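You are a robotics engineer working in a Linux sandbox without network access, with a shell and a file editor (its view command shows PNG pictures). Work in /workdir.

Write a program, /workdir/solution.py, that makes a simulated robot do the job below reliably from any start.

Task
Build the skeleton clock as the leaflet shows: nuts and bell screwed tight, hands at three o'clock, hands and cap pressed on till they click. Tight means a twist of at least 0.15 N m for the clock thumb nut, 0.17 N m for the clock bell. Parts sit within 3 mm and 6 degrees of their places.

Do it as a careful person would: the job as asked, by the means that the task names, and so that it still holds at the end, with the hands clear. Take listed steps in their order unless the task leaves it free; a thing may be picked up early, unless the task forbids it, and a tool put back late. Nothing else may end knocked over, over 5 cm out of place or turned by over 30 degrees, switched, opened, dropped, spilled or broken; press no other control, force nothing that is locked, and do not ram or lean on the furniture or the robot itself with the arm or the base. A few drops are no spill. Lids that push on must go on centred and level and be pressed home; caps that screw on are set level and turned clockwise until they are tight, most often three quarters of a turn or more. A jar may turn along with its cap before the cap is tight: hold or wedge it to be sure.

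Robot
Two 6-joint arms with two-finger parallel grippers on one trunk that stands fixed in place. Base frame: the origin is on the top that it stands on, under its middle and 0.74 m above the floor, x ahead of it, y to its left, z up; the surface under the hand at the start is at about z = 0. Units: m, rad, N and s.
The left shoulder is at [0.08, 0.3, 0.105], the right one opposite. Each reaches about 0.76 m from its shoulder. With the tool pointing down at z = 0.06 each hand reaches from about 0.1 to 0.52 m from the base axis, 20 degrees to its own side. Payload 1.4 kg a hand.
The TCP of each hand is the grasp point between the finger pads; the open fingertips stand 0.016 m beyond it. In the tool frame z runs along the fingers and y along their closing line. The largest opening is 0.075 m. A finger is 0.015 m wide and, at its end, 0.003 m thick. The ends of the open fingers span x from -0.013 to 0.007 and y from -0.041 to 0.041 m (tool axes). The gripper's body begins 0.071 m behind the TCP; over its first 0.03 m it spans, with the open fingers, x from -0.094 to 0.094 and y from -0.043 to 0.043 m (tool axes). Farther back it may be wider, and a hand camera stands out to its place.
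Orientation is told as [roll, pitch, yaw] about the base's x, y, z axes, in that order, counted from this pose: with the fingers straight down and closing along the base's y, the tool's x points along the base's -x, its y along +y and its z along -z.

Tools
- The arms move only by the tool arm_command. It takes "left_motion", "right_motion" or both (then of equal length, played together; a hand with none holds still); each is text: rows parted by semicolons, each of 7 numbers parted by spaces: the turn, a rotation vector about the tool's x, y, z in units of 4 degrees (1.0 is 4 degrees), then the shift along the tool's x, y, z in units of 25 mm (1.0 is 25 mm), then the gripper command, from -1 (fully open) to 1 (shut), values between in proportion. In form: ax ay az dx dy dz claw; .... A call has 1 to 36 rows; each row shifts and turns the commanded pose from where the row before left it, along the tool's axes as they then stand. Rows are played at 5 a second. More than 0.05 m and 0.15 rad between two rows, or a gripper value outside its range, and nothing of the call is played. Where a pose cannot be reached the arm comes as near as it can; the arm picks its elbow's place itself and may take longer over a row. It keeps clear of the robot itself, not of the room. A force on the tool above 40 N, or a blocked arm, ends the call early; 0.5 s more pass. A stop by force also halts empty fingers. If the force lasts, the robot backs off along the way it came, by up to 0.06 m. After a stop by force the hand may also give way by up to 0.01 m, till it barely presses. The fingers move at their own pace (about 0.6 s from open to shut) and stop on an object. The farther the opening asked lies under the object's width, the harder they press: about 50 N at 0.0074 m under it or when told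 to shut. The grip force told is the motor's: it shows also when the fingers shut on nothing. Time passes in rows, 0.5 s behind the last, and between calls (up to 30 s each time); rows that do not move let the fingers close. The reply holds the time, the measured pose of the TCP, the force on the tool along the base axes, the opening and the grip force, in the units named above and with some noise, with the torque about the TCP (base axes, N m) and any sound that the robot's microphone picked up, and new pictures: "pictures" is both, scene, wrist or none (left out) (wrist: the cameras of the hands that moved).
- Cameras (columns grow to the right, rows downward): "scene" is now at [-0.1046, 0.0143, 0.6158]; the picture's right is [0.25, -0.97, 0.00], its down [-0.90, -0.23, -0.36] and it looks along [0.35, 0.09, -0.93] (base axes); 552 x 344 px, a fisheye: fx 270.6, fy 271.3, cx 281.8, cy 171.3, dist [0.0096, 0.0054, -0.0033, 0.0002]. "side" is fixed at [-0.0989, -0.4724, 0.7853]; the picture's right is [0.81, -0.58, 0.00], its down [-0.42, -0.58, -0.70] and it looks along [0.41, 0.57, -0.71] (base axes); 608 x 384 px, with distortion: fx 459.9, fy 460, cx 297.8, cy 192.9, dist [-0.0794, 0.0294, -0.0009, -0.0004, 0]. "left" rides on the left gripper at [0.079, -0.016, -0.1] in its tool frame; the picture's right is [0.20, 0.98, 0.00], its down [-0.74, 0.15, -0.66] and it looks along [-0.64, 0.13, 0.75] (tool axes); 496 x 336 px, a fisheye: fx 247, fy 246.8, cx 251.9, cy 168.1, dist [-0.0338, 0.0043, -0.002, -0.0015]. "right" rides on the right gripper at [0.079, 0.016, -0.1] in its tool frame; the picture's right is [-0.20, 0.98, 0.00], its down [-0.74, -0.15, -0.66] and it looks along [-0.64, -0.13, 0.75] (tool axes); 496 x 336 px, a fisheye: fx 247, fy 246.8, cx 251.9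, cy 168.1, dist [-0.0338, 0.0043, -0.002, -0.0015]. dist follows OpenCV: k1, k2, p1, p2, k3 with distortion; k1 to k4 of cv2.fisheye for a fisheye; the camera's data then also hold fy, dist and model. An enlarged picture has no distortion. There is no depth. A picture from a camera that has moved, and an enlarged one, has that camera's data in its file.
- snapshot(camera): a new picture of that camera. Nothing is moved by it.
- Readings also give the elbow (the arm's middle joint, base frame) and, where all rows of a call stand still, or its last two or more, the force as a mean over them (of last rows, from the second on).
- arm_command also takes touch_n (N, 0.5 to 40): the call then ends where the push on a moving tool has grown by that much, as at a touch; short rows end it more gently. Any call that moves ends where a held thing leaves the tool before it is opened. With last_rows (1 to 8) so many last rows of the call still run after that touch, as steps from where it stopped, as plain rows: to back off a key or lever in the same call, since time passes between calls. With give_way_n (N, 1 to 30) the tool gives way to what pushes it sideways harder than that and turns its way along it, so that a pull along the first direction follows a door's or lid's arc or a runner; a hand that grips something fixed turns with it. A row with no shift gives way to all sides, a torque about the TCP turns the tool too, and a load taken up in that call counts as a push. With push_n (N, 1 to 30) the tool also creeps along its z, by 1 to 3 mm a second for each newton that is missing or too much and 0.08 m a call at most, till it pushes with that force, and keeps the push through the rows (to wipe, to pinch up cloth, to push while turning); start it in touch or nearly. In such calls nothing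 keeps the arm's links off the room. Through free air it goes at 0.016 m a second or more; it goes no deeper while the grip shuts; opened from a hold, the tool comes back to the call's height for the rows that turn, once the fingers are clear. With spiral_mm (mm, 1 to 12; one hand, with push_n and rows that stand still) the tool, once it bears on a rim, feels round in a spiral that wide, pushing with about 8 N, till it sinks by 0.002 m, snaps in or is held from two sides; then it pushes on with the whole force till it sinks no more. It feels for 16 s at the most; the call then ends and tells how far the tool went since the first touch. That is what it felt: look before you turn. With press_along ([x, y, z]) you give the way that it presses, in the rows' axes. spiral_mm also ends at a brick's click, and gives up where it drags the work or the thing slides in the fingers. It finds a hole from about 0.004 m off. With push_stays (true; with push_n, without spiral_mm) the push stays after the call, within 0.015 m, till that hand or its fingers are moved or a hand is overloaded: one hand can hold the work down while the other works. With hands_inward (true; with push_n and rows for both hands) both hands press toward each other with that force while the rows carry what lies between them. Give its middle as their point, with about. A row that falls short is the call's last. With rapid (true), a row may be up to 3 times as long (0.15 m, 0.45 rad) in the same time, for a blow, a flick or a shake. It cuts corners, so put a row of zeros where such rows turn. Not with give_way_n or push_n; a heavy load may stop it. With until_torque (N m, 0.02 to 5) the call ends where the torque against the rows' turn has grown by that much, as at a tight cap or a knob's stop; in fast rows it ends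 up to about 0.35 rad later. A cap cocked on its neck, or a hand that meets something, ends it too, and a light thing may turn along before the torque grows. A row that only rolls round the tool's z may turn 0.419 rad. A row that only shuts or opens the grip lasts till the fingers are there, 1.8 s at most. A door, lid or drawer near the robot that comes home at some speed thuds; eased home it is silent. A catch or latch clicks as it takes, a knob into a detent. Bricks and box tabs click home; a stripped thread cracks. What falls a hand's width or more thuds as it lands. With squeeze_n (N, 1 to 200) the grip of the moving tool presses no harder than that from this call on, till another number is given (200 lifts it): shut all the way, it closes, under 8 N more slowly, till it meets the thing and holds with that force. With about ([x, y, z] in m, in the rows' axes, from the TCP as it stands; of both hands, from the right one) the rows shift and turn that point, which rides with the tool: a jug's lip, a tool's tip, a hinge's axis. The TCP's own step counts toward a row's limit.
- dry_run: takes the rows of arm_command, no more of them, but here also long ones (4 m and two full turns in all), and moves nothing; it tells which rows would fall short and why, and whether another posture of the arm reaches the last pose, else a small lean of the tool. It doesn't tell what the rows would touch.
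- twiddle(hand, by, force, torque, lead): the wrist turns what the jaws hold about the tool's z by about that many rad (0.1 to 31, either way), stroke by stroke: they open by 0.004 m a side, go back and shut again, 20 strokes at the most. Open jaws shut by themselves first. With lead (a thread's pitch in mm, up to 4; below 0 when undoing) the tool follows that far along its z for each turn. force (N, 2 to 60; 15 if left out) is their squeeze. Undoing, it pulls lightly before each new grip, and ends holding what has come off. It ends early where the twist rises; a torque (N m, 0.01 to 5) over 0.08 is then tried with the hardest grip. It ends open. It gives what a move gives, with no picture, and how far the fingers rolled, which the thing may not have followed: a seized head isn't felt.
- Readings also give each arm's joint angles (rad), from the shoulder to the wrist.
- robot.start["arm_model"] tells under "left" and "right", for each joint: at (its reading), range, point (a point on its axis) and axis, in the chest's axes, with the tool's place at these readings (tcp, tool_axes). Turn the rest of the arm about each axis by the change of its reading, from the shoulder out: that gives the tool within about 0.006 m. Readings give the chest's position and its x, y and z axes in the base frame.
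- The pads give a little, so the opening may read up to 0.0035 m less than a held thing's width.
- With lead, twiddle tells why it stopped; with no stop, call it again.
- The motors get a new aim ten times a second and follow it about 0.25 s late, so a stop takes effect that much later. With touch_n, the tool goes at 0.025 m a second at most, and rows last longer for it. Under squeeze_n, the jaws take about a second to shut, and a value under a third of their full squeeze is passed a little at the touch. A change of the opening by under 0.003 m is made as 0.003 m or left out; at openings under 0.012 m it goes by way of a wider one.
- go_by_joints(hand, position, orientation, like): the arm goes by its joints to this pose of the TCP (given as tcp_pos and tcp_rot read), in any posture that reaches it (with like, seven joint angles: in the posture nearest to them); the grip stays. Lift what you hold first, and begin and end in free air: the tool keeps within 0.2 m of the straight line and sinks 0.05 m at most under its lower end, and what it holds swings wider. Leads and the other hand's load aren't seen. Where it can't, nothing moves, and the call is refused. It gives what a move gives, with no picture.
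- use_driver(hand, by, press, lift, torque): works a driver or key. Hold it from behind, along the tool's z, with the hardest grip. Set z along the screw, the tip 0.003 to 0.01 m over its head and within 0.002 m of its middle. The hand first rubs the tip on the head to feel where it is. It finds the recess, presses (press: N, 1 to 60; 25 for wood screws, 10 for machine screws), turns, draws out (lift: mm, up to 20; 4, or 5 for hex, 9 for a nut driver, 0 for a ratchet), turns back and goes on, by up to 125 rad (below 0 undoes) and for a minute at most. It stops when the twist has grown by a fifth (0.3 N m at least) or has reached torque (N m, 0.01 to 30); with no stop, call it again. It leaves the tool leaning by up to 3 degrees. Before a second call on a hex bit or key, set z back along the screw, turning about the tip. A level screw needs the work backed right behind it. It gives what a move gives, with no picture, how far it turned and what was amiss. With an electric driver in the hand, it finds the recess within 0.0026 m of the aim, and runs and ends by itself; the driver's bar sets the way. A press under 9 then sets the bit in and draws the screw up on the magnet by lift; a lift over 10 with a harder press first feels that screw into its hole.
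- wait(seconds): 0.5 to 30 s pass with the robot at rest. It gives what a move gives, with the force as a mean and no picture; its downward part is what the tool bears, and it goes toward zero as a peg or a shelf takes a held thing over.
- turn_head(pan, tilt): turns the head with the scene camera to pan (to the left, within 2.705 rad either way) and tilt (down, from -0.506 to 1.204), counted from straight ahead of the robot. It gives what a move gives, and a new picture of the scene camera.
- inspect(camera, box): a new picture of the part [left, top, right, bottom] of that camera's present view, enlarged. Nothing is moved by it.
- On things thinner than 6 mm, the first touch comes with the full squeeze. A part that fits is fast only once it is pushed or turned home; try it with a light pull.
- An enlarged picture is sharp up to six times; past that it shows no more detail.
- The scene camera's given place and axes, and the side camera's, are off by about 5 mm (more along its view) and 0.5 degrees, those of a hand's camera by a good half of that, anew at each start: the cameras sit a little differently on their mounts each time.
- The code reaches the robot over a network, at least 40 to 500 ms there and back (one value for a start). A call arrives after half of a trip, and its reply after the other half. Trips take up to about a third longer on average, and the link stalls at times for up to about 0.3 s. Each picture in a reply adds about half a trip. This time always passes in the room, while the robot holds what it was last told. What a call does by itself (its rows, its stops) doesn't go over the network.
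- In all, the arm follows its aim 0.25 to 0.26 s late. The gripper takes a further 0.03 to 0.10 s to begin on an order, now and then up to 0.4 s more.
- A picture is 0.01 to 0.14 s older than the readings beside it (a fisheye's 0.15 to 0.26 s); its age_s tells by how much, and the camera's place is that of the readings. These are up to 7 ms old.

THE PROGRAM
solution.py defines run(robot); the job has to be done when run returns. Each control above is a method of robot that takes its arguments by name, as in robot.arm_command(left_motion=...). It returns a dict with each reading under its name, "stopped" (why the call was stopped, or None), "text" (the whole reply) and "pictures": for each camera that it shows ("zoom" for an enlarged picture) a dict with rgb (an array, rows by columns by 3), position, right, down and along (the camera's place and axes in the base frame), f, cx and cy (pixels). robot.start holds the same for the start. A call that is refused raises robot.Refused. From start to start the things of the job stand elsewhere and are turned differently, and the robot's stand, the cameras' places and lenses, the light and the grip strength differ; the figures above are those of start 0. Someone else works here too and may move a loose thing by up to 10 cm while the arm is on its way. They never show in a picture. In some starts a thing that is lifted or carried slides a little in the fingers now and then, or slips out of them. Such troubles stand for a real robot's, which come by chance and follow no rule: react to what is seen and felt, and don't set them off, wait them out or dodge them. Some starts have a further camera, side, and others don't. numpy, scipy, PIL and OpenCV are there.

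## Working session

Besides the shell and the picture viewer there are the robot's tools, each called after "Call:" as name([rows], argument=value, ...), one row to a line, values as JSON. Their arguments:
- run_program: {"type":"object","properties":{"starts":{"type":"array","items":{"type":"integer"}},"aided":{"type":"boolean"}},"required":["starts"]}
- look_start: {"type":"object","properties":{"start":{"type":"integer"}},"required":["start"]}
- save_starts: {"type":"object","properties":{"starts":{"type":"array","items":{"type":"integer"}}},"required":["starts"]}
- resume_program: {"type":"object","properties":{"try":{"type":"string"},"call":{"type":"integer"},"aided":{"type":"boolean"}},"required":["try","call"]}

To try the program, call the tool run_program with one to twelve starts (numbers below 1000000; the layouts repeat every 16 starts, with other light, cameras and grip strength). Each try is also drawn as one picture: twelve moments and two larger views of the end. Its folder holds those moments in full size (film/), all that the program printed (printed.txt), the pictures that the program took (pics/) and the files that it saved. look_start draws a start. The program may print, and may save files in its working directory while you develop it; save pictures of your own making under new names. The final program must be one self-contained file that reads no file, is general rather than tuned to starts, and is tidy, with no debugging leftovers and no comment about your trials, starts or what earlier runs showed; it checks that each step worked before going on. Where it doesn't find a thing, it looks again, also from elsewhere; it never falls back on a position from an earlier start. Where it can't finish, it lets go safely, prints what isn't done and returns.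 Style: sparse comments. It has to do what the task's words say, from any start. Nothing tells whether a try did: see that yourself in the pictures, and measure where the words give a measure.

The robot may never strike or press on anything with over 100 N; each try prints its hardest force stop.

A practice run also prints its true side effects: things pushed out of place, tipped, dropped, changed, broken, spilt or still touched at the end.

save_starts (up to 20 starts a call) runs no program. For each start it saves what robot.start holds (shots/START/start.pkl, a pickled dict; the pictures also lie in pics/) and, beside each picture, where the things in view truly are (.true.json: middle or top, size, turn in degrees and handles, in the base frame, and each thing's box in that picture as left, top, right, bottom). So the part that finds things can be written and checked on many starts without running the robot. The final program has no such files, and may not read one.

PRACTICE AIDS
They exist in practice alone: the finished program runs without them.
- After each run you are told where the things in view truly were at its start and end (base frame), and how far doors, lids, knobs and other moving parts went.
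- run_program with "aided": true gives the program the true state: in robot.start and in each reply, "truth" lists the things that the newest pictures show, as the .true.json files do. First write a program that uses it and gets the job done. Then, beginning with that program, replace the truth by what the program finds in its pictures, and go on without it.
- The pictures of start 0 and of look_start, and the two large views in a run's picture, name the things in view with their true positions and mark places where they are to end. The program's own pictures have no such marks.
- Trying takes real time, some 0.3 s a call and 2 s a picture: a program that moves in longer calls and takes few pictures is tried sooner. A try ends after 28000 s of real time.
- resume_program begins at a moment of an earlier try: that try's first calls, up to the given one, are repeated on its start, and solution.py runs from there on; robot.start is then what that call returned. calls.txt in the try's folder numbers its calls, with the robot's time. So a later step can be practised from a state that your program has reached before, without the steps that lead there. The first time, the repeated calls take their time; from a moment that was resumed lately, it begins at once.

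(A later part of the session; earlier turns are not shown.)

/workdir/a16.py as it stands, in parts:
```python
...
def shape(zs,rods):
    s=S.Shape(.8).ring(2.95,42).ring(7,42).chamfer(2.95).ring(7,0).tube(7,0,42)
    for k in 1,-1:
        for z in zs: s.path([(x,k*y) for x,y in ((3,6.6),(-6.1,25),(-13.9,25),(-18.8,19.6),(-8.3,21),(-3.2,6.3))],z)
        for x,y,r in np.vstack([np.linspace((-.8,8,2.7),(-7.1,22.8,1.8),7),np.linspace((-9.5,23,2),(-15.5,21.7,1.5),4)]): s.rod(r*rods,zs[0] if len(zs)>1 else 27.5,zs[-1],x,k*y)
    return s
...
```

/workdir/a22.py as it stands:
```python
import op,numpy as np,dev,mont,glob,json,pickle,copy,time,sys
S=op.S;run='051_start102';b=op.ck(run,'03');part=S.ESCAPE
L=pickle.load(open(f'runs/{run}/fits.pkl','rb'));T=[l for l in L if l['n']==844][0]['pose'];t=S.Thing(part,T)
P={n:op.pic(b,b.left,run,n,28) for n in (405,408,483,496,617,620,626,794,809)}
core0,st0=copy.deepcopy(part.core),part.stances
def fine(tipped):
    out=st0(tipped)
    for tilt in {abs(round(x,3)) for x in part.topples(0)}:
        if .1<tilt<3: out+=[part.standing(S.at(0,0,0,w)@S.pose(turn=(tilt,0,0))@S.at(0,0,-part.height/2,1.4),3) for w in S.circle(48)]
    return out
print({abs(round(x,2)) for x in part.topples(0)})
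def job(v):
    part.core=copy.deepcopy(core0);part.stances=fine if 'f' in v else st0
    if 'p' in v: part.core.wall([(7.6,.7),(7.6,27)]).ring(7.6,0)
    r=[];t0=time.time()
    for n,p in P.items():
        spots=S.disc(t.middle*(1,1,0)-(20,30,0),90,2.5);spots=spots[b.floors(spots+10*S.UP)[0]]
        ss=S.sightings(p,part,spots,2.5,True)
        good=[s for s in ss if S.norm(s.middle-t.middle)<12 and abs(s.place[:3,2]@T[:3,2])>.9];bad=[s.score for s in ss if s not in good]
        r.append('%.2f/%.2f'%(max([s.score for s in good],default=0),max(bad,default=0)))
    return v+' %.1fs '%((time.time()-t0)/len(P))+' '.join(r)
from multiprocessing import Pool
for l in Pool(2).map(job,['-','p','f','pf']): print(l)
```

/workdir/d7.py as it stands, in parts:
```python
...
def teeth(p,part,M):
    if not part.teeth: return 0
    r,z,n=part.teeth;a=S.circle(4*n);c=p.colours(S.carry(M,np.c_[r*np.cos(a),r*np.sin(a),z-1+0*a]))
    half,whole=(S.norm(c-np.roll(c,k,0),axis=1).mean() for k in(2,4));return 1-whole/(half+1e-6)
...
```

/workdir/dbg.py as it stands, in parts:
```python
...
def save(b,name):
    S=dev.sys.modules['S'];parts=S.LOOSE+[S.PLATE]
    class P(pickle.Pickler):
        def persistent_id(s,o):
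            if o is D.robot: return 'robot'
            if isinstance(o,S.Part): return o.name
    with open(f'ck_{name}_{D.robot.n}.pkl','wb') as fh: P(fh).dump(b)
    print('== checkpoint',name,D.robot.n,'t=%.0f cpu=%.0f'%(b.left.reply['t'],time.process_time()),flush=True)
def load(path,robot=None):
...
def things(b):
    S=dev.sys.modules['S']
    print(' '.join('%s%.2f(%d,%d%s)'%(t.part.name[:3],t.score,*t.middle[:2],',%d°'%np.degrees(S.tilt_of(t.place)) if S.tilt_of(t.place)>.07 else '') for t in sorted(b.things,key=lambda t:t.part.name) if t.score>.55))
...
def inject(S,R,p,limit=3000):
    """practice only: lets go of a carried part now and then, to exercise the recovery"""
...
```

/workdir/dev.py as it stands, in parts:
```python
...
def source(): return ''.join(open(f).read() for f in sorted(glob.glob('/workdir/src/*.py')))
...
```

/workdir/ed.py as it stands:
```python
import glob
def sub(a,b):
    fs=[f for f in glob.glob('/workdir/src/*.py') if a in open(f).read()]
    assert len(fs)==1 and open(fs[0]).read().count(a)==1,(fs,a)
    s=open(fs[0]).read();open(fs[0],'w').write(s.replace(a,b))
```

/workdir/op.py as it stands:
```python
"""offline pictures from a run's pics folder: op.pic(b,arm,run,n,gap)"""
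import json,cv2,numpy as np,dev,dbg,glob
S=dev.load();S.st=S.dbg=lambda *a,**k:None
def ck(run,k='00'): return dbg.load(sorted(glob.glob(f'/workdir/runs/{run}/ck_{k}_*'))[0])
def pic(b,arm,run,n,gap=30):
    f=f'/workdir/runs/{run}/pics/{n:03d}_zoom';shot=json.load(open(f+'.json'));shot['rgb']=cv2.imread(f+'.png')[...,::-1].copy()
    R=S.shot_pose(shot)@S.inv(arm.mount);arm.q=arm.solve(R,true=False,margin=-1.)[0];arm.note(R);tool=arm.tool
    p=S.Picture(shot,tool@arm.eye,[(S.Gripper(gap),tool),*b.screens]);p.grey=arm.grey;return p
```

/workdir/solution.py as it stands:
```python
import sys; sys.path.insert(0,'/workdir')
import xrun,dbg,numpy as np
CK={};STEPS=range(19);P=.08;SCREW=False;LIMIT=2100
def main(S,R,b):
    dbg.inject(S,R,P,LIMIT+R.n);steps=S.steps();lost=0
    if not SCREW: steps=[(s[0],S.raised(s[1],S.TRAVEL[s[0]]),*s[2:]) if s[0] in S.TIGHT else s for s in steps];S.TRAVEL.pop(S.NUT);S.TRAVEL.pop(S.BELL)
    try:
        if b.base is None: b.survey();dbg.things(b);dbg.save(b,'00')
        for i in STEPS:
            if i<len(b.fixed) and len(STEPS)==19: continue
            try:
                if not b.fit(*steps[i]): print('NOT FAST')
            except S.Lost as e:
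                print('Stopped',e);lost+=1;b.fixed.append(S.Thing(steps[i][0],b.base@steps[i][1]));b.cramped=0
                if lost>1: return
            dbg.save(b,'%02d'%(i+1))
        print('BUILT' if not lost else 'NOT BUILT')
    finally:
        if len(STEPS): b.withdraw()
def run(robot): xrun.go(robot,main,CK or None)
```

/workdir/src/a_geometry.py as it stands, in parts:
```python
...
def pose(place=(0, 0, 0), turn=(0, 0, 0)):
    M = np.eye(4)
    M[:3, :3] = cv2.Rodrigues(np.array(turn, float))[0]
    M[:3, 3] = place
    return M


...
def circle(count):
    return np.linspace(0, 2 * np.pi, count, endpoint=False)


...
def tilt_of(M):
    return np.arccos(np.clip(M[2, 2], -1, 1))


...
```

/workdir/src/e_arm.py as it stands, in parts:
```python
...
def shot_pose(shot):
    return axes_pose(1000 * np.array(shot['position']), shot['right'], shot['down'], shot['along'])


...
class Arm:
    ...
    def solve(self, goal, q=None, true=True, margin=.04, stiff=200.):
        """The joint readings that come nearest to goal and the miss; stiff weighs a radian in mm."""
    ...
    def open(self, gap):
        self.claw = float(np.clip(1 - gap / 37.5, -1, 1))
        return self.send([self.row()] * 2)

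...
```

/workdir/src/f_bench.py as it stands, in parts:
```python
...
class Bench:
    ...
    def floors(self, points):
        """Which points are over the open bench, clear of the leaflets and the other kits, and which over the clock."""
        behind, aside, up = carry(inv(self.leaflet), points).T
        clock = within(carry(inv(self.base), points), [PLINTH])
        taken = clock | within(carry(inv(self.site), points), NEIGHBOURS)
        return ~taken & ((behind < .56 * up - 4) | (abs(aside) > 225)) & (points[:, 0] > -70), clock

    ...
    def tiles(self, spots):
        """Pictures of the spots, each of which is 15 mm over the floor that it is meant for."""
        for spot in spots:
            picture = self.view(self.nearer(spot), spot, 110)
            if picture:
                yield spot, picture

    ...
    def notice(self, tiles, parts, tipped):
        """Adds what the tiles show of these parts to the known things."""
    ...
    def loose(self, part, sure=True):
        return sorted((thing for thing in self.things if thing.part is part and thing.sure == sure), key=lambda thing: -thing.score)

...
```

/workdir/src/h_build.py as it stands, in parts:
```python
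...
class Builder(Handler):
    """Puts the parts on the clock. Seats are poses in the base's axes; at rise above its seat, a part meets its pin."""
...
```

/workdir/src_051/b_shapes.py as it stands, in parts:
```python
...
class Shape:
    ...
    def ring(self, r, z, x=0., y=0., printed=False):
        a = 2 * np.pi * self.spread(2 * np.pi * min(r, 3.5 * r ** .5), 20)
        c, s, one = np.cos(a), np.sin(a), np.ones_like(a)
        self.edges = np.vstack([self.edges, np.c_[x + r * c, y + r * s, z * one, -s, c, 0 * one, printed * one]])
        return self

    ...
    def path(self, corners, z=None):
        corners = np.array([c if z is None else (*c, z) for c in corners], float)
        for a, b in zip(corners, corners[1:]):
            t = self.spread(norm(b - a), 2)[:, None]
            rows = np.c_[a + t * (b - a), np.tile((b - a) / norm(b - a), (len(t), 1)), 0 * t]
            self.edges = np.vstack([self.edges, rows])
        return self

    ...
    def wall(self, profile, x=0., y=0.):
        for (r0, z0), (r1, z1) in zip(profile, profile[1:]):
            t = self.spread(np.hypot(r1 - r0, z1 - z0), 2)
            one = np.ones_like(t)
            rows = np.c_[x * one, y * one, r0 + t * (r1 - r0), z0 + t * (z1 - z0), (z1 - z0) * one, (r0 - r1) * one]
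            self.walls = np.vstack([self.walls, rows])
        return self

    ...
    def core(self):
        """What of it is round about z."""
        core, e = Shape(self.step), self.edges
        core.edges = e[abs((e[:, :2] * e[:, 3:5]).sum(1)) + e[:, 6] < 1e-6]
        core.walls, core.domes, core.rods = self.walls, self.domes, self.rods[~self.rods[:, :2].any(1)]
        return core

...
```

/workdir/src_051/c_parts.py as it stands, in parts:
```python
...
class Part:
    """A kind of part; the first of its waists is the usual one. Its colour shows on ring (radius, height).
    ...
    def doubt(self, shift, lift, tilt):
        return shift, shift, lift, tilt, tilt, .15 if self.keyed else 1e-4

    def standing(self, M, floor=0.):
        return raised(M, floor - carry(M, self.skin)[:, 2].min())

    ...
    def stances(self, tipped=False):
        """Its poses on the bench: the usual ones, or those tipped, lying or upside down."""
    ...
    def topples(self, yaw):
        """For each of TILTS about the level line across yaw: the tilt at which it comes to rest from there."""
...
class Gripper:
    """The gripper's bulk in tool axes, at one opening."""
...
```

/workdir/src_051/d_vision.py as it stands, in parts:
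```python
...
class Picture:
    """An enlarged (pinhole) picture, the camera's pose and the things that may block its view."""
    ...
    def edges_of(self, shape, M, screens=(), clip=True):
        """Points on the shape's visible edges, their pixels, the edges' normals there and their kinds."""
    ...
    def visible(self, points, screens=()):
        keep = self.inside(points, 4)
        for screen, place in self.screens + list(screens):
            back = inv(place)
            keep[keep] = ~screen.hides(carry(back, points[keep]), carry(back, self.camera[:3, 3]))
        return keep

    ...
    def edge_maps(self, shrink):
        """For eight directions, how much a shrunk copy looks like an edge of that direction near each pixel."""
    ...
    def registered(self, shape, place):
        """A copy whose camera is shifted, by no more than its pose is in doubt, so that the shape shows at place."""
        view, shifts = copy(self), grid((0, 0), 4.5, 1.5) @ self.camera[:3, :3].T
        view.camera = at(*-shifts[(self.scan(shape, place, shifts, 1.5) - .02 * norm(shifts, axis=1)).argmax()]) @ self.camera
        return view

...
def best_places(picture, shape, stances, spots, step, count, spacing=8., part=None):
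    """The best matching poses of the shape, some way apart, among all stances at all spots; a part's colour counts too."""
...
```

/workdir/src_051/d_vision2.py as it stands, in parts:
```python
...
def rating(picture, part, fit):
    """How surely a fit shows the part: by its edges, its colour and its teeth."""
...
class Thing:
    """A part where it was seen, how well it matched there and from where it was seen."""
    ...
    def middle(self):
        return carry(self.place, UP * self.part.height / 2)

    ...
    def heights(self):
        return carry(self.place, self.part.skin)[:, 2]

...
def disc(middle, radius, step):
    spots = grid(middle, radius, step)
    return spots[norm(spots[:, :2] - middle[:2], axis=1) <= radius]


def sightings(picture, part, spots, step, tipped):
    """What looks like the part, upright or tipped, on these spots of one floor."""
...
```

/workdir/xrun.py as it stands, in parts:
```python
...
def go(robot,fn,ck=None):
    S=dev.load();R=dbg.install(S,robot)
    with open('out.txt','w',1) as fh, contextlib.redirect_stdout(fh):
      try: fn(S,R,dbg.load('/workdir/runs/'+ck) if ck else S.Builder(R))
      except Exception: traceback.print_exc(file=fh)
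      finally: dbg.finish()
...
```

```bash
cd /workdir; export OMP_NUM_THREADS=1 OPENBLAS_NUM_THREADS=1; cat > a23.py <<'E'
import op,numpy as np,dev,mont,glob,json,pickle,copy,time,sys
S=op.S;run='051_start102';b=op.ck(run,'03');part=S.ESCAPE
from numpy.linalg import inv,norm
at,carry=S.at,S.carry
L=pickle.load(open(f'runs/{run}/fits.pkl','rb'));T=[l for l in L if l['n']==844][0]['pose'];t=S.Thing(part,T)
P={n:op.pic(b,b.left,run,n,28) for n in (405,408,483,496,617,620,626,794,809)}
core0,st0,scan0=copy.deepcopy(part.core),part.stances,S.Picture.scan
def scan(self, shape, stance, spots, step):
        scores = np.zeros(len(spots))
        view = inv(self.camera)
        distance = norm(spots.mean(0) - self.camera[:3, 3])
        cells = np.floor((spots[:, :2] - spots[:, :2].min(0)) / (.25 * distance)) @ (1, 1000)
        for cell in np.unique(cells):
            group = spots[cells == cell]
            M = at(*group.mean(0)) @ stance
            points, pixels, normals, _ = self.edges_of(shape, M, clip=False)
            if len(points) < 12:
                continue
            bins = np.round(np.arctan2(normals[:, 1], normals[:, 0]) * 8 / np.pi).astype(int) % 8
            scale = self.f / carry(view, M[:3, 3])[2]
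            some = np.sort(np.unique(np.c_[pixels // (2.5 * scale), (bins+1) // 2%4] @ (4, 4000, 1), return_index=True)[1])
            some = some[::len(some) // 70 + 1];bins=bins[some]
            shrink = 2 ** max(0., np.round(2 * np.log2(.55 * step * scale)) / 2)
            maps = self.edge_maps(shrink)
            seen = carry(view @ stance, points[some]).astype(np.float32) + (group @ view[:3, :3].T).astype(np.float32)[:, None]
            x, y = ((seen[..., k] / seen[..., 2].clip(1) * float(self.f / shrink) + float((self.middle[k] + .5) / shrink + 1))
                    .clip(0, maps.shape[2 - k] - 1).astype(np.int32) for k in (0, 1))
            scores[cells == cell] = maps[bins, y, x].mean(1) * min(1, 2.2 - 2.2 * abs(np.exp(.25j * np.pi * bins).mean()))
        return scores
def job(v):
    part.core=copy.deepcopy(core0);S.Picture.scan=scan if 'd' in v else scan0
    if 'p' in v: part.core.wall([(7.6,.7),(7.6,27)]).ring(7.6,0)
    r=[];t0=time.time()
    for n,p in P.items():
        spots=S.disc(t.middle*(1,1,0)-(20,30,0),90,2.5);spots=spots[b.floors(spots+10*S.UP)[0]]
        w=p.registered(core0,T);M=S.at(*(p.camera-w.camera)[:3,3])@T
        fit=S.Fit(part.shape,M,[p],part.doubt(4,6,.15),2.5)
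        pl=S.best_places(p,part.core,part.stances(True),spots,2.5,24,14,part)
        near=[(i,P_) for i,(s,P_) in enumerate(pl) if S.norm(S.Thing(part,P_).middle-t.middle)<12 and P_[:3,2]@T[:3,2]>.9]
        f2=[S.rating(p,part,S.Fit(part.shape,P_,[p],part.doubt(4,6,.15),2.5)) for i,P_ in near]
        f3=[S.rating(p,part,S.Fit(part.shape,S.Fit(part.core,P_,[p],part.doubt(4,6,.15),3.5).pose,[p],part.doubt(4,6,.15),1.5)) for i,P_ in near]
        r.append('   %d true scan %.2f top %.2f last %.2f ranks %s fit %.2f two %.2f (%.2f)'%(n,p.scan(part.core,fit.pose,np.zeros((1,3)),2.5)[0],pl[0][0],pl[-1][0],[i for i,_ in near],max(f2,default=0),max(f3,default=0),S.rating(p,part,fit)))
    return v+'\n'+'\n'.join(r)
from multiprocessing import Pool
for l in Pool(2).map(job,['p','pd']): print(l)
E
python a23.py 2>&1 | cut -c1-250 | tail -40
```

```text
p
   405 true scan 0.18 top 0.40 last 0.27 ranks [] fit 0.00 two 0.00 (0.63)
   408 true scan 0.30 top 0.43 last 0.24 ranks [15] fit 0.47 two 0.42 (0.45)
   483 true scan 0.18 top 0.52 last 0.32 ranks [] fit 0.00 two 0.00 (0.47)
   496 true scan 0.17 top 0.39 last 0.23 ranks [16] fit 0.28 two 0.25 (0.58)
   617 true scan 0.26 top 0.48 last 0.33 ranks [] fit 0.00 two 0.00 (0.73)
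   620 true scan 0.16 top 0.41 last 0.27 ranks [] fit 0.00 two 0.00 (0.77)
   626 true scan 0.20 top 0.32 last 0.23 ranks [] fit 0.00 two 0.00 (0.69)
   794 true scan 0.34 top 0.31 last 0.23 ranks [3, 4, 5, 9, 22] fit 0.59 two 0.58 (0.59)
   809 true scan 0.17 top 0.49 last 0.23 ranks [] fit 0.00 two 0.00 (0.60)
pd
   405 true scan 0.18 top 0.29 last 0.22 ranks [11, 22] fit 0.32 two 0.30 (0.63)
   408 true scan 0.16 top 0.28 last 0.18 ranks [0, 4, 7] fit 0.47 two 0.44 (0.27)
   483 true scan 0.16 top 0.31 last 0.23 ranks [12] fit 0.29 two 0.38 (0.47)
   496 true scan 0.16 top 0.28 last 0.21 ranks [11, 18, 21] fit 0.33 two 0.29 (0.58)
   617 true scan 0.26 top 0.31 last 0.24 ranks [] fit 0.00 two 0.00 (0.73)
   620 true scan 0.18 top 0.25 last 0.21 ranks [] fit 0.00 two 0.00 (0.77)
   626 true scan 0.18 top 0.25 last 0.21 ranks [] fit 0.00 two 0.00 (0.69)
   794 true scan 0.32 top 0.29 last 0.20 ranks [0, 1, 2, 3, 6, 13, 19, 22] fit 0.59 two 0.58 (0.59)
   809 true scan 0.21 top 0.31 last 0.21 ranks [12, 23] fit 0.43 two 0.38 (0.60)
```

```bash
cd /workdir; export OMP_NUM_THREADS=1 OPENBLAS_NUM_THREADS=1; python - <<'E'
s=open('a23.py').read()
s=s[:s.index('def job(v):')]+'''
def fine(tipped):
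    out=st0(tipped)
    for tilt in (1.18,1.31,1.44,2.36): out+=[part.standing(S.at(0,0,0,w)@S.pose(turn=(tilt,0,0))@S.at(0,0,-part.height/2,1.4),0) for w in S.circle(48)]
    return out
def job(a):
    v,step,count=a
    part.core=copy.deepcopy(core0);S.Picture.scan=scan if 'd' in v else scan0;part.stances=fine if 'f' in v else st0
    if 'p' in v: part.core.wall([(7.6,.7),(7.6,27)]).ring(7.6,0)
    r=[];t0=time.time()
    for n,p in P.items():
        spots=S.disc(t.middle*(1,1,0)-(20,30,0),90,step);spots=spots[b.floors(spots+10*S.UP)[0]]
        pl=S.best_places(p,part.core,part.stances(True),spots,step,count,14,part)
        fits=[S.Fit(part.shape,P_,[p],part.doubt(4,6,.15),2.5) for _,P_ in pl];rs=[S.rating(p,part,f)*(f.count>130) for f in fits]
        good=[S.norm(S.Thing(part,f.pose).middle-t.middle)<12 and abs(f.pose[:3,2]@T[:3,2])>.9 for f in fits]
        g=max([(x,-i) for i,(x,k) in enumerate(zip(rs,good)) if k],default=(0,0))
        r.append('%.2f#%d/%.2f'%(g[0],-g[1],max(x for x,k in zip(rs,good) if not k)))
    return str(a)+' %.1fs '%((time.time()-t0)/len(P))+' '.join(r)
from multiprocessing import Pool
for l in Pool(2).imap(job,[('-',2.5,150),('pd',2.5,150),('pdf',2.5,150),('f',2.5,150),('pdf',1.6,150),('pf',1.6,150)]): print(l,flush=True)
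'''
open('a24.py','w').write(s)
E
timeout 550 python a24.py 2>&1 | cut -c1-250 | tail
```

```text
('-', 2.5, 150) 4.4s 0.34#49/0.49 0.00#0/0.50 0.38#60/0.47 0.29#42/0.42 0.41#128/0.50 0.33#148/0.52 0.70#101/0.47 0.59#28/0.40 0.45#25/0.38
('pd', 2.5, 150) 4.6s 0.34#39/0.41 0.47#0/0.47 0.45#65/0.42 0.42#129/0.37 0.74#107/0.48 0.47#41/0.47 0.70#86/0.49 0.59#3/0.38 0.43#23/0.40
('pdf', 2.5, 150) 6.7s 0.44#48/0.45 0.50#1/0.47 0.45#85/0.44 0.40#58/0.40 0.72#58/0.44 0.36#48/0.47 0.69#9/0.49 0.38#5/0.38 0.43#27/0.49
('f', 2.5, 150) 6.6s 0.39#34/0.52 0.00#0/0.50 0.46#53/0.47 0.27#139/0.45 0.73#109/0.50 0.41#127/0.50 0.69#46/0.47 0.32#12/0.41 0.32#101/0.43
('pdf', 1.6, 150) 10.6s 0.45#48/0.39 0.50#0/0.55 0.47#17/0.43 0.57#8/0.44 0.73#3/0.42 0.76#17/0.48 0.69#10/0.38 0.58#0/0.37 0.49#53/0.51
('pf', 1.6, 150) 11.3s 0.45#93/0.40 0.34#9/0.50 0.34#99/0.43 0.57#50/0.39 0.73#51/0.44 0.76#48/0.49 0.69#30/0.49 0.58#0/0.44 0.38#51/0.57
```

```bash
cd /workdir; export OMP_NUM_THREADS=1 OPENBLAS_NUM_THREADS=1; cat runs/051_start102/pics/405_zoom.json | cut -c1-500; cat > tipset.py <<'E'
"""builds tip.pkl: search tiles that show a thing later confirmed as tipped"""
import op,numpy as np,glob,json,pickle,dbg,os
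S=op.S;out=[]
for d in sorted(glob.glob('runs/04[4-9]_*')+glob.glob('runs/05*_*')):
    run=d[5:]
    if not os.path.exists(d+'/fits.pkl') or not glob.glob(d+'/ck_00_*'): continue
    L=pickle.load(open(d+'/fits.pkl','rb'));calls=[int(l.split()[0]) for l in open(d+'/calls.txt') if l.split()[-1]=='inspect']
    ns=sorted(int(p.split('/')[-1].split('_')[0]) for p in glob.glob(d+'/pics/*_zoom.json'))
    if len(ns)!=len(calls): print('skip',run,len(ns),len(calls));continue
    cks=sorted((int(p.split('_')[-1][:-4]),p) for p in glob.glob(d+'/ck_*'));seen=set()
    for l in L:
        if l['name']!='examine' or l['score']<.62 or S.tilt_of(l['pose'])<.4 or l['n'] in seen: continue
        seen.add(l['n']);b=dbg.load(([cks[0]]+[c for c in cks if c[0]<l['n']])[-1][1]);part={p.name:p for p in S.LOOSE}[l['part']];t=S.Thing(part,l['pose'])
        last=max([m['n'] for m in L if m['name']=='hold' and m['n']<l['n']],default=0);k=0
        for c,n in list(zip(calls,ns))[::-1]:
            if not max(last,l['n']-40)<c<l['n']-7 or k>=3: continue
            shot=json.load(open(f'{d}/pics/{n:03d}_zoom.json'));R=S.shot_pose(shot)
            dist=S.norm(R[:3,3]-t.middle)
            if not 1.5<shot['f']/dist<2.6 or dist>400: continue
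            arms=[a for a in (b.left,b.right) if a.solve(R@S.inv(a.mount),true=False,margin=-.01)[1]<2]
            arm=min(arms,key=lambda a:abs(a.solve(R@S.inv(a.mount),true=False,margin=-.01)[0][0]),default=None)
            if arm is None: continue
            p=op.pic(b,arm,run,n,30)
            if p.visible(S.carry(t.place,part.skin)).mean()>.8:
                k+=1;out.append(dict(run=run,n=n,part=part.name,pose=t.place,camera=p.camera,tool=arm.tool,grey=p.grey,shot=dict(p_f=p.f,f=p.f,cx=p.middle[0],cy=p.middle[1],rgb=__import__('cv2').imread(f'{d}/pics/{n:03d}_zoom.png')[...,::-1].copy())))
pickle.dump(out,open('tip.pkl','wb'));from collections import Counter;print(len(out),Counter(o['part'] for o in out))
E
timeout 500 python tipset.py 2>&1 | tail
```

```text
{"position": [0.2666, 0.4304, 0.2493], "right": [-0.7619, 0.6475, -0.0153], "down": [0.4398, 0.5346, 0.7217], "along": [0.4754, 0.5432, -0.692], "f": 473.7, "cx": 247.6, "cy": 432.0, "age_s": 0.239}
49 Counter({'thumb nut': 14, 'copper wheel': 12, 'anchor': 8, 'bell': 7, 'pillar': 5, 'dial': 3})
```

```bash
cd /workdir; export OMP_NUM_THREADS=1 OPENBLAS_NUM_THREADS=1; python - <<'E'
s=open('a23.py').read()
s=s[:s.index('def job(v):')]+'''
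O=pickle.load(open('tip.pkl','rb'));parts={p.name:p for p in S.LOOSE};cores={p.name:copy.deepcopy(p.core) for p in S.LOOSE};st=S.Part.stances;bp=S.best_places
def fine(self,tipped):
    out=st(self,tipped)
    for tilt in {abs(round(x,1)) for x in self.topples(0)}:
        if .3<tilt<2.9: out+=[self.standing(S.at(0,0,0,w)@S.pose(turn=(tilt,0,0))@S.at(0,0,-self.height/2,1.4),1) for w in S.circle(44)]
    return out
def job(a):
    v,step,count=a
    S.Picture.scan=scan if 'd' in v else scan0;S.Part.stances=fine if 'f' in v else st
    S.best_places=lambda p,sh,stn,spots,step,c,*k:bp(p,sh,stn,spots,step,count,*k)
    for p in S.LOOSE:
        p.core=copy.deepcopy(cores[p.name])
        if 'p' in v and p in (S.BRASS,S.COPPER,S.ESCAPE): p.core.wall([(7.6,.7),(7.6,p.teeth[1]-3.5)]).ring(7.6,0)
    r={};t0=time.time();bads=[]
    for o in O:
        part=parts[o['part']];t=S.Thing(part,o['pose']);p=S.Picture(o['shot'],o['camera'],[(S.Gripper(30),o['tool'])]);p.grey=o['grey']
        low=t.heights.min();z=min((0,25,45,72),key=lambda z:abs(z-low))*(low>18)
        ss=S.sightings(p,part,S.disc(t.middle*(1,1,0)-(10,15,0),60,step)+z*S.UP,step,True)
        good=[s.score for s in ss if S.norm(s.middle-t.middle)<14 and abs(s.place[:3,2]@t.place[:3,2])>.9];bad=[s.score for s in ss if S.norm(s.middle-t.middle)>25]
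        r.setdefault(part.name[:4],[]).append(round(100*max(good,default=0)));bads.append(max(bad,default=0))
    al=np.concatenate(list(r.values()))
    return str(a)+' %.1fs found %d >62 %d; bad>.55 %d >.62 %d  '%((time.time()-t0)/len(O),(al>0).sum(),(al>62).sum(),sum(x>.55 for x in bads),sum(x>.62 for x in bads))+' '.join(k+':'+','.join(map(str,x)) for k,x in r.items())
from multiprocessing import Pool
for l in Pool(2).imap(job,eval(sys.argv[1])): print(l,flush=True)
'''
open('a25.py','w').write(s)
E
timeout 570 python a25.py "[('-',2.5,24),('pd',2.5,24),('pdf',1.6,30),('pd',1.6,30)]" 2>&1 | cut -c1-350 | tail
```

```text
('-', 2.5, 24) 1.4s found 36 >62 21; bad>.55 3 >.62 1  thum:70,64,66,0,0,64,61,62,58,69,58,62,0,0 copp:47,89,53,63,85,0,66,72,58,61,84,75 bell:0,71,0,83,0,0,0 pill:86,56,78,67,72 dial:85,0,77 anch:49,49,0,59,49,0,51,66
('pd', 2.5, 24) 1.4s found 41 >62 23; bad>.55 3 >.62 1  thum:70,65,49,50,0,64,61,62,58,69,58,62,0,65 copp:69,89,53,63,85,0,66,0,58,61,84,75 bell:72,71,83,83,46,0,0 pill:86,57,49,67,72 dial:85,0,74 anch:49,51,0,57,49,53,69,66
('pdf', 1.6, 30) 2.4s found 47 >62 31; bad>.55 2 >.62 1  thum:70,65,67,62,60,64,61,62,58,69,59,62,0,65 copp:85,90,83,63,88,72,64,47,65,61,84,76 bell:72,72,83,83,72,74,67 pill:86,89,83,66,73 dial:85,0,76 anch:53,51,46,49,50,56,53,66
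('pd', 1.6, 30) 1.9s found 42 >62 24; bad>.55 2 >.62 1  thum:70,65,67,62,63,64,61,62,58,69,59,62,0,65 copp:85,69,68,50,87,49,66,47,64,61,84,76 bell:72,71,83,83,0,0,0 pill:56,56,57,66,73 dial:85,0,76 anch:49,51,46,49,0,56,0,66
```

```bash
cd /workdir; export OMP_NUM_THREADS=1 OPENBLAS_NUM_THREADS=1; cat > a26.py <<'E'
"""upright regression on logged survey tiles"""
import op,numpy as np,pickle,cv2,sys,time,glob
S=op.S
def job(run):
    b=op.ck(run);true=b.things;L=pickle.load(open(f'runs/{run}/fits.pkl','rb'));tiles=[]
    for l in L:
        if l['name']=='tile':
            p=S.Picture(dict(rgb=cv2.imdecode(l['png'],1),f=l['f'],cx=l['cx'],cy=l['cy']),l['camera'],[(S.Gripper(l['gap']),l['tool']),*b.screens]);p.grey=l['grey'];tiles.append((l['spot'],p))
    b.things=b.loose(S.PLATE);b.ghosts=[];t0=time.time();b.notice(tiles,S.LOOSE,False)
    miss=[t.part.name[:4]+'%d'%np.degrees(S.tilt_of(t.place)) for t in true if not any(map(t.resembles,b.things))]
    low=[(t.part.name[:4],round(t.score,2)) for t in b.things if t.score<=.7 and any(map(t.resembles,true))]
    false=[(t.part.name[:4],round(t.score,2)) for t in b.things if t.score>.6 and not any(map(t.resembles,true))]
    return '%s %d tiles %.0fs miss %s low %s false %s'%(run,len(tiles),time.time()-t0,miss,low,false)
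from multiprocessing import Pool
runs=[p.split('/')[1] for p in sorted(glob.glob('runs/04[4-8]*/ck_00*')+glob.glob('runs/051*/ck_00*'))]
for l in Pool(2).imap(job,runs): print(l.replace('np.float64',''),flush=True)
E
timeout 280 python a26.py > /tmp/old.txt 2>&1
python - <<'E'
from ed import sub
sub("""            points, _, normals, _ = self.edges_of(shape, M, clip=False)
            if len(points) < 12:
                continue
            every = len(points) // 70 + 1
            bins = np.round(np.arctan2(normals[::every, 1], normals[::every, 0]) * 8 / np.pi).astype(int) % 8
            scale = self.f / carry(view, M[:3, 3])[2]
""","""            points, pixels, normals, _ = self.edges_of(shape, M, clip=False)
            if len(points) < 12:
                continue
            bins = np.round(np.arctan2(normals[:, 1], normals[:, 0]) * 8 / np.pi).astype(int) % 8
            scale = self.f / carry(view, M[:3, 3])[2]
            distinct = np.sort(np.unique(np.c_[pixels // (2.5 * scale), (bins + 1) // 2 % 4] @ (4, 4000, 1), return_index=True)[1])
            points, bins = (values[distinct[::len(distinct) // 70 + 1]] for values in (points, bins))
""")
sub("seen = carry(view @ stance, points[::every])","seen = carry(view @ stance, points)")
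sub("""            self.core.ring(teeth[0] - .8, teeth[1])
""","""            self.core.ring(teeth[0] - .8, teeth[1])
        if teeth and teeth[1] > 10:
            self.core.wall([(7.6, .7), (7.6, teeth[1] - 3.5)]).ring(7.6, 0)
""")
sub("""        stances = []
        for tilt in np.linspace(0, np.pi, 13)[1:] if tipped else (0, .14) if self is DIAL else (0,):
            ways = circle(int(18 * np.sin(tilt) + 4) if .01 < tilt < 3.1 else 1)
""","""        stances, rests = [], [tilt for tilt in np.unique(abs(self.topples(0)).round(1)) if .3 < tilt < 2.9]
        for tilt in (*np.linspace(0, np.pi, 13)[1:], *rests) if tipped else (0, .14) if self is DIAL else (0,):
            ways = circle(44 if tilt in rests else int(18 * np.sin(tilt) + 4) if .01 < tilt < 3.1 else 1)
""")
sub("@ at(0, 0, -self.height / 2, yaw + 1.4 * tipped), 3))","@ at(0, 0, -self.height / 2, yaw + 1.4 * tipped), 2))")
sub("24 if tipped else 4","30 if tipped else 4")
sub("""        for part, (spot, picture) in product(parts, tiles):
            spots = disc(spot, 90, 2.5) + (spot[2] - 15) * UP""","""        step = 1.6 if tipped else 2.5
        for part, (spot, picture) in product(parts, tiles):
            spots = disc(spot, 90, step) + (spot[2] - 15) * UP""")
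sub("[int(spot[2] > 20)]], 2.5, tipped)","[int(spot[2] > 20)]], step, tipped)")
E
timeout 290 python a26.py > /tmp/new.txt 2>&1; paste -d'\n' /tmp/old.txt /tmp/new.txt | cut -c1-220
```

```text
044_start76 45 tiles 50s miss ['cap0'] low [] false [('pill', (0.92)), ('cap', (0.62))]
044_start76 45 tiles 48s miss ['cap0'] low [] false [('pill', (0.92)), ('cap', (0.6))]
044_start77 43 tiles 48s miss [] low [] false []
044_start77 43 tiles 47s miss [] low [] false []
044_start78 41 tiles 44s miss ['thum0'] low [] false [('pill', (0.79))]
044_start78 41 tiles 41s miss ['thum0'] low [] false [('pill', (0.79))]
044_start79 42 tiles 46s miss [] low [('anch', (0.51)), ('thum', (0.68))] false []
044_start79 42 tiles 45s miss [] low [('anch', (0.51)), ('thum', (0.68))] false []
047_start80 48 tiles 52s miss [] low [('anch', (0.55))] false []
047_start80 48 tiles 51s miss [] low [('anch', (0.55))] false []
047_start82 45 tiles 47s miss ['anch0'] low [] false []
047_start82 45 tiles 45s miss [] low [] false []
048_start84 46 tiles 49s miss [] low [('anch', (0.57))] false []
048_start84 46 tiles 50s miss [] low [('anch', (0.57))] false []
048_start85 46 tiles 47s miss [] low [('anch', (0.58))] false []
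048_start85 46 tiles 51s miss [] low [('anch', (0.58))] false []
048_start97 49 tiles 48s miss [] low [] false []
048_start97 49 tiles 50s miss [] low [] false [('minu', (0.63))]
048_start99 47 tiles 50s miss [] low [] false []
048_start99 47 tiles 52s miss [] low [] false []
```

```bash
cd /workdir; cat xrun.py harness.py dev.py build.py | cut -c1-260
```

```text
"""dev-only: run an experiment function with output to out.txt"""
import dev,dbg,traceback,contextlib,numpy as np
def go(robot,fn,ck=None):
    S=dev.load();R=dbg.install(S,robot)
    with open('out.txt','w',1) as fh, contextlib.redirect_stdout(fh):
      try: fn(S,R,dbg.load('/workdir/runs/'+ck) if ck else S.Builder(R))
      except Exception: traceback.print_exc(file=fh)
      finally: dbg.finish()
def truth(R,name,near=None,cam='left'):
    r=R.snapshot(camera=cam);ts=[t for t in r.get('truth',[]) if name in str(t.get('name'))]
    if near is not None: ts=sorted(ts,key=lambda t:np.linalg.norm(1000*np.array(t['centre'][:2])-near[:2]))[:1]
    return [{k:v for k,v in t.items() if k not in('box','name','size','boxes')} for t in ts] or str(r.get('truth'))[:300]
import dev,pickle,numpy as np,cv2,time,os
class Rec:
    """wraps the robot: counts calls, prints sounds, stops and (aided) true changes"""
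    def __init__(s,robot,verbose=True): s._r=robot;s.start=robot.start;s.Refused=robot.Refused;s.n=0;s.verbose=verbose;s.T=[];s.track(robot.start)
    def track(s,r):
        hands=[1000*np.array(r[k+'_tcp_pos']) for k in('left','right') if r.get(k+'_grasp_force',0)>5] if 'left_tcp_pos' in r else getattr(s,'hands',[])
        s.hands=hands;now=[t for t in r.get('truth') or [] if 'centre' in t]
        for t in now: t['c']=1000*np.array(t['centre'])
        fresh=[]
        for t in now:
            o=[o for o in s.T if o['name']==t['name'] and np.linalg.norm(o['c']-t['c'])<3.5 and abs(o.get('tilt',0)-t.get('tilt',0))<6]
            if not o: fresh.append(t)
        for t in fresh:
            if any(np.linalg.norm(h-t['c'])<55 for h in hands): continue
            same=[o for o in s.T if o['name']==t['name']]
            if len(same)>=(4 if 'pillar' in t['name'] or 'nut' in t['name'] else 1): print('   TRUE',s.n,t['name'][-12:],t['c'].round().astype(int),'tilt',t.get('tilt'),'yaw',t.get('yaw'))
            s.T.append(t)
    def __getattr__(s,k):
        if k.startswith('_'): raise AttributeError(k)
        f=getattr(s._r,k)
        def g(**a):
            r=f(**a);s.n+=1
            if k!='dry_run': s.track(r)
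            st=r.get('stopped') or ''
            if r.get('heard') or 'left the tool' in st or 'passed its limit' in st or 'blocked' in st:
                h='left' if 'left_motion' in a else 'right'
                print('   EVENT',s.n,r.get('heard'),st[:80],(1000*np.array(r.get(h+'_tcp_pos',[0]))).round())
            return r
        return g
LOG=[]
def keep(tag,pic,**k):
    LOG.append(dict(tag=tag,shot=pic.shot,camera=pic.camera,**k))
def patch(S):
    o=S.Picture.__init__
    def init(s,shot,*a,**k): o(s,shot,*a,**k);s.shot=shot
    S.Picture.__init__=init
def save(): pickle.dump(LOG,open('log.pkl','wb'))
import sys,glob,pickle,types,numpy as np,cv2
np.set_printoptions(precision=2,suppress=True,linewidth=200)
def source(): return ''.join(open(f).read() for f in sorted(glob.glob('/workdir/src/*.py')))
def load(text=None):
    if text is None and 'S' in sys.modules: return sys.modules['S']
    m=types.ModuleType('S');sys.modules['S']=m;exec(compile(text or source(),'S','exec'),m.__dict__);return m
def shotpose(S,p): return S.axes_pose(np.array(p['position'])*1000,p['right'],p['down'],p['along'])
def draw(pic,items,k=1,gamma=1):
    im=(255*(np.clip(pic.image,0,255)/255)**gamma).astype(np.uint8)
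    if k!=1: im=cv2.resize(im,None,fx=k,fy=k,interpolation=cv2.INTER_CUBIC)
    for it in items:
        sh,M=it[:2];u=(pic.edges_of(sh,M,*it[2:3])[1]+.5)*k-.5
        for q in u: cv2.circle(im,(int(q[0]*16),int(q[1]*16)),12,(0,255,0),-1,cv2.LINE_AA,4)
    return im
def bundle(S,make,par,free,pics,Ms,doubt,reaches=(1,.6,.3,.1,0),guesses=None):
    """refine shape parameters (numeric derivative through nearest model points)"""
    par=dict(par);Ms=list(Ms);G=list(guesses or Ms)
    for reach in reaches:
      for rep in range(2):
        sh=make(par);n=len(free);N=n+6*len(pics);H=np.eye(N)*1e-2;g=np.zeros(N);sc=[]
        shs=[make({**par,k:par[k]+1e-4}) for k in free]
        for i,(p,M) in enumerate(zip(pics,Ms)):
            p=p[0] if isinstance(p,list) else p
            f=S.Fit.match(p,sh,M,reach,())
            if not f: continue
            sl,mi,cl,sk=S.Fit.misses(M,*f);w=cl/(1+(mi/sk)**2)**2/sk**2;sc.append(np.mean(cl*np.exp(-(mi/sk)**2)))
            Jm=np.zeros((len(mi),N));Jm[:,n+6*i:n+6*i+6]=sl
            from scipy.spatial import cKDTree
            for j,s2 in enumerate(shs):
                P2=s2.outline(S.carry(S.inv(M),p.camera[:3,3]))[:,:3];d,ix=cKDTree(P2).query(f[1])
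                Jm[:,j]=np.where(d<.01,((P2[ix]-f[1])*sl[:,:3]).sum(1)/1e-4,0)
            H+=Jm.T*w@Jm;g+=Jm.T@(w*mi);pr=np.array(doubt,float)**-2;s=slice(n+6*i,n+6*i+6)
            H[s,s]+=np.diag(pr);g[s]-=pr*S.twist(S.inv(G[i])@M)
        x=np.linalg.solve(H,g)
        for j,k in enumerate(free): par[k]+=x[j]
        Ms=[M@S.pose(x[n+6*i:][:3],x[n+6*i+3:][:3]) for i,M in enumerate(Ms)]
    sd=np.sqrt(np.diag(np.linalg.inv(H)))
    print({k:(round(float(par[k]),2),round(float(sd[j]),2)) for j,k in enumerate(free)},np.array(sc))
    return par,Ms
"""writes the tidy single file: python build.py [out]"""
import dev,sys,ast,builtins
text=''.join(l for l in dev.source().splitlines(True) if '#DBG' not in l).rstrip()+'\n'
out=sys.argv[1] if len(sys.argv)>1 else 'final.py'
tree=ast.parse(text);open(out,'w').write(text)
names={n.id for n in ast.walk(tree) if isinstance(n,ast.Name) and isinstance(n.ctx,ast.Load)}
attrs={n.attr for n in ast.walk(tree) if isinstance(n,ast.Attribute) and isinstance(n.ctx,ast.Load)}
stored={n.id for n in ast.walk(tree) if isinstance(n,ast.Name) and isinstance(n.ctx,ast.Store)}
defs={n.name for n in ast.walk(tree) if isinstance(n,(ast.FunctionDef,ast.ClassDef))}
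args={n.arg for n in ast.walk(tree) if isinstance(n,ast.arg)}|{n.name for n in ast.walk(tree) if isinstance(n,ast.ExceptHandler)}
imps={(a.asname or a.name) for n in ast.walk(tree) if isinstance(n,(ast.Import,ast.ImportFrom)) for a in n.names}
print('undefined',names-stored-defs-args-imps-set(dir(builtins)))
print('unused',{k for k in (defs|stored|imps)-names-attrs if not k.startswith('_')})
print('unused attrs',{n.attr for n in ast.walk(tree) if isinstance(n,ast.Attribute) and isinstance(n.ctx,ast.Store)}-attrs)
for f in ast.walk(tree):
    if isinstance(f,ast.FunctionDef):
        st={n.id for n in ast.walk(f) if isinstance(n,ast.Name) and isinstance(n.ctx,ast.Store)}|{a.arg for a in f.args.args}
        ld={n.id for n in ast.walk(f) if isinstance(n,ast.Name) and isinstance(n.ctx,ast.Load)}
        if st-ld-{'_','self'}: print('  ',f.name,st-ld-{'_','self'})
print(out,text.count('\n'),'lines; longest',max(map(len,text.split('\n'))))
```

```bash
cd /workdir; cat > pack.py <<'E'
"""writes a self-contained logging version to solution.py"""
import dev
mods={k:open(k+'.py').read() for k in ('dev','harness','dbg','xrun')}
mods['dev']=mods['dev'].replace("def source(): return ''.join(open(f).read() for f in sorted(glob.glob('/workdir/src/*.py')))","def source(): return "+repr(dev.source()))
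assert '/workdir/src' not in mods['dev']
open('solution.py','w').write('''import sys,types
for name,text in %r.items():
    sys.modules[name]=m=types.ModuleType(name);exec(compile(text,name,'exec'),m.__dict__)
import xrun,dbg
def main(S,R,b):
    fit,survey=S.Builder.fit,S.Builder.survey
    def fit2(self,*a):
        r=fit(self,*a);dbg.save(self,'%%02d'%%len(self.fixed));return r
    def survey2(self):
        survey(self);dbg.things(self);dbg.save(self,'00')
    S.Builder.fit,S.Builder.survey=fit2,survey2
    dbg.inject(S,R,0,3200);S.run(R)
def run(robot): xrun.go(robot,main)
'''%mods)
E
export OMP_NUM_THREADS=1 OPENBLAS_NUM_THREADS=1; python pack.py; python build.py; (cd /tmp; python -c "
import runpy;d=runpy.run_path('/workdir/solution.py');import sys;print(sys.modules['dev'].load().Builder)"); timeout 400 python sim.py 044_start76 044_start77 | cut -c1-900
```

```text
undefined set()
unused set()
unused attrs {'force', 'reply'}
final.py 2130 lines; longest 145
<class 'S.Builder'>
044_start76 bar:L.10/.98 | bra:L.18/.98 | cop:L.10/.87 | esc:L.10/.94 | anc:L.10/.48 | pil:L.25/.90 | pil:L.18/.86 | pil:L.85/.97 put96 L.55/.92 put11 L.18/1.00 | pil:FAIL Lost('the pillar is not to be found') | fro:L.25/.75 | thu:L.18/.94 sw35 | thu:L-.20/.84 sw35 | thu:L.10/.89 sw35 | thu:R-.60/.52 put L-.05/.88 sw35 | bel:L.25/.96 sw35 sw14 | dia:R.18/.91 Trying again: there is no clear way. R.32/.95 put11 L.10/.96 | hou:R.40/.98 put L.10/.74 | min:R.10/.98 put L-.20/.68 | cap:R-.20/.97 put L-.20/.94
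044_start77 bar:Trying again: there is no way to take the barrel. L.60/.40 put L-.05/1.00 | bra:L.25/.98 | cop:L.10/.95 | esc:L-.05/.55 | anc:L.10/.91 | pil:L.18/.94 | pil:L.18/.94 | pil:L.18/.97 | pil:L.40/.98 | fro:L.10/.96 | thu:L.10/.99 sw35 | thu:L.10/.93 sw35 | thu:L.10/.95 sw35 | thu:L-.05/.54 sw35 | bel:L.18/.85 sw35 sw14 | dia:R.10/.93 Trying again: there is no clear way. R.10/.81 R.25/.86 R.25/.94 put L.10/.97 | hou:L.10/.94 | min:L.32/.99 | cap:L-.48/.64
```

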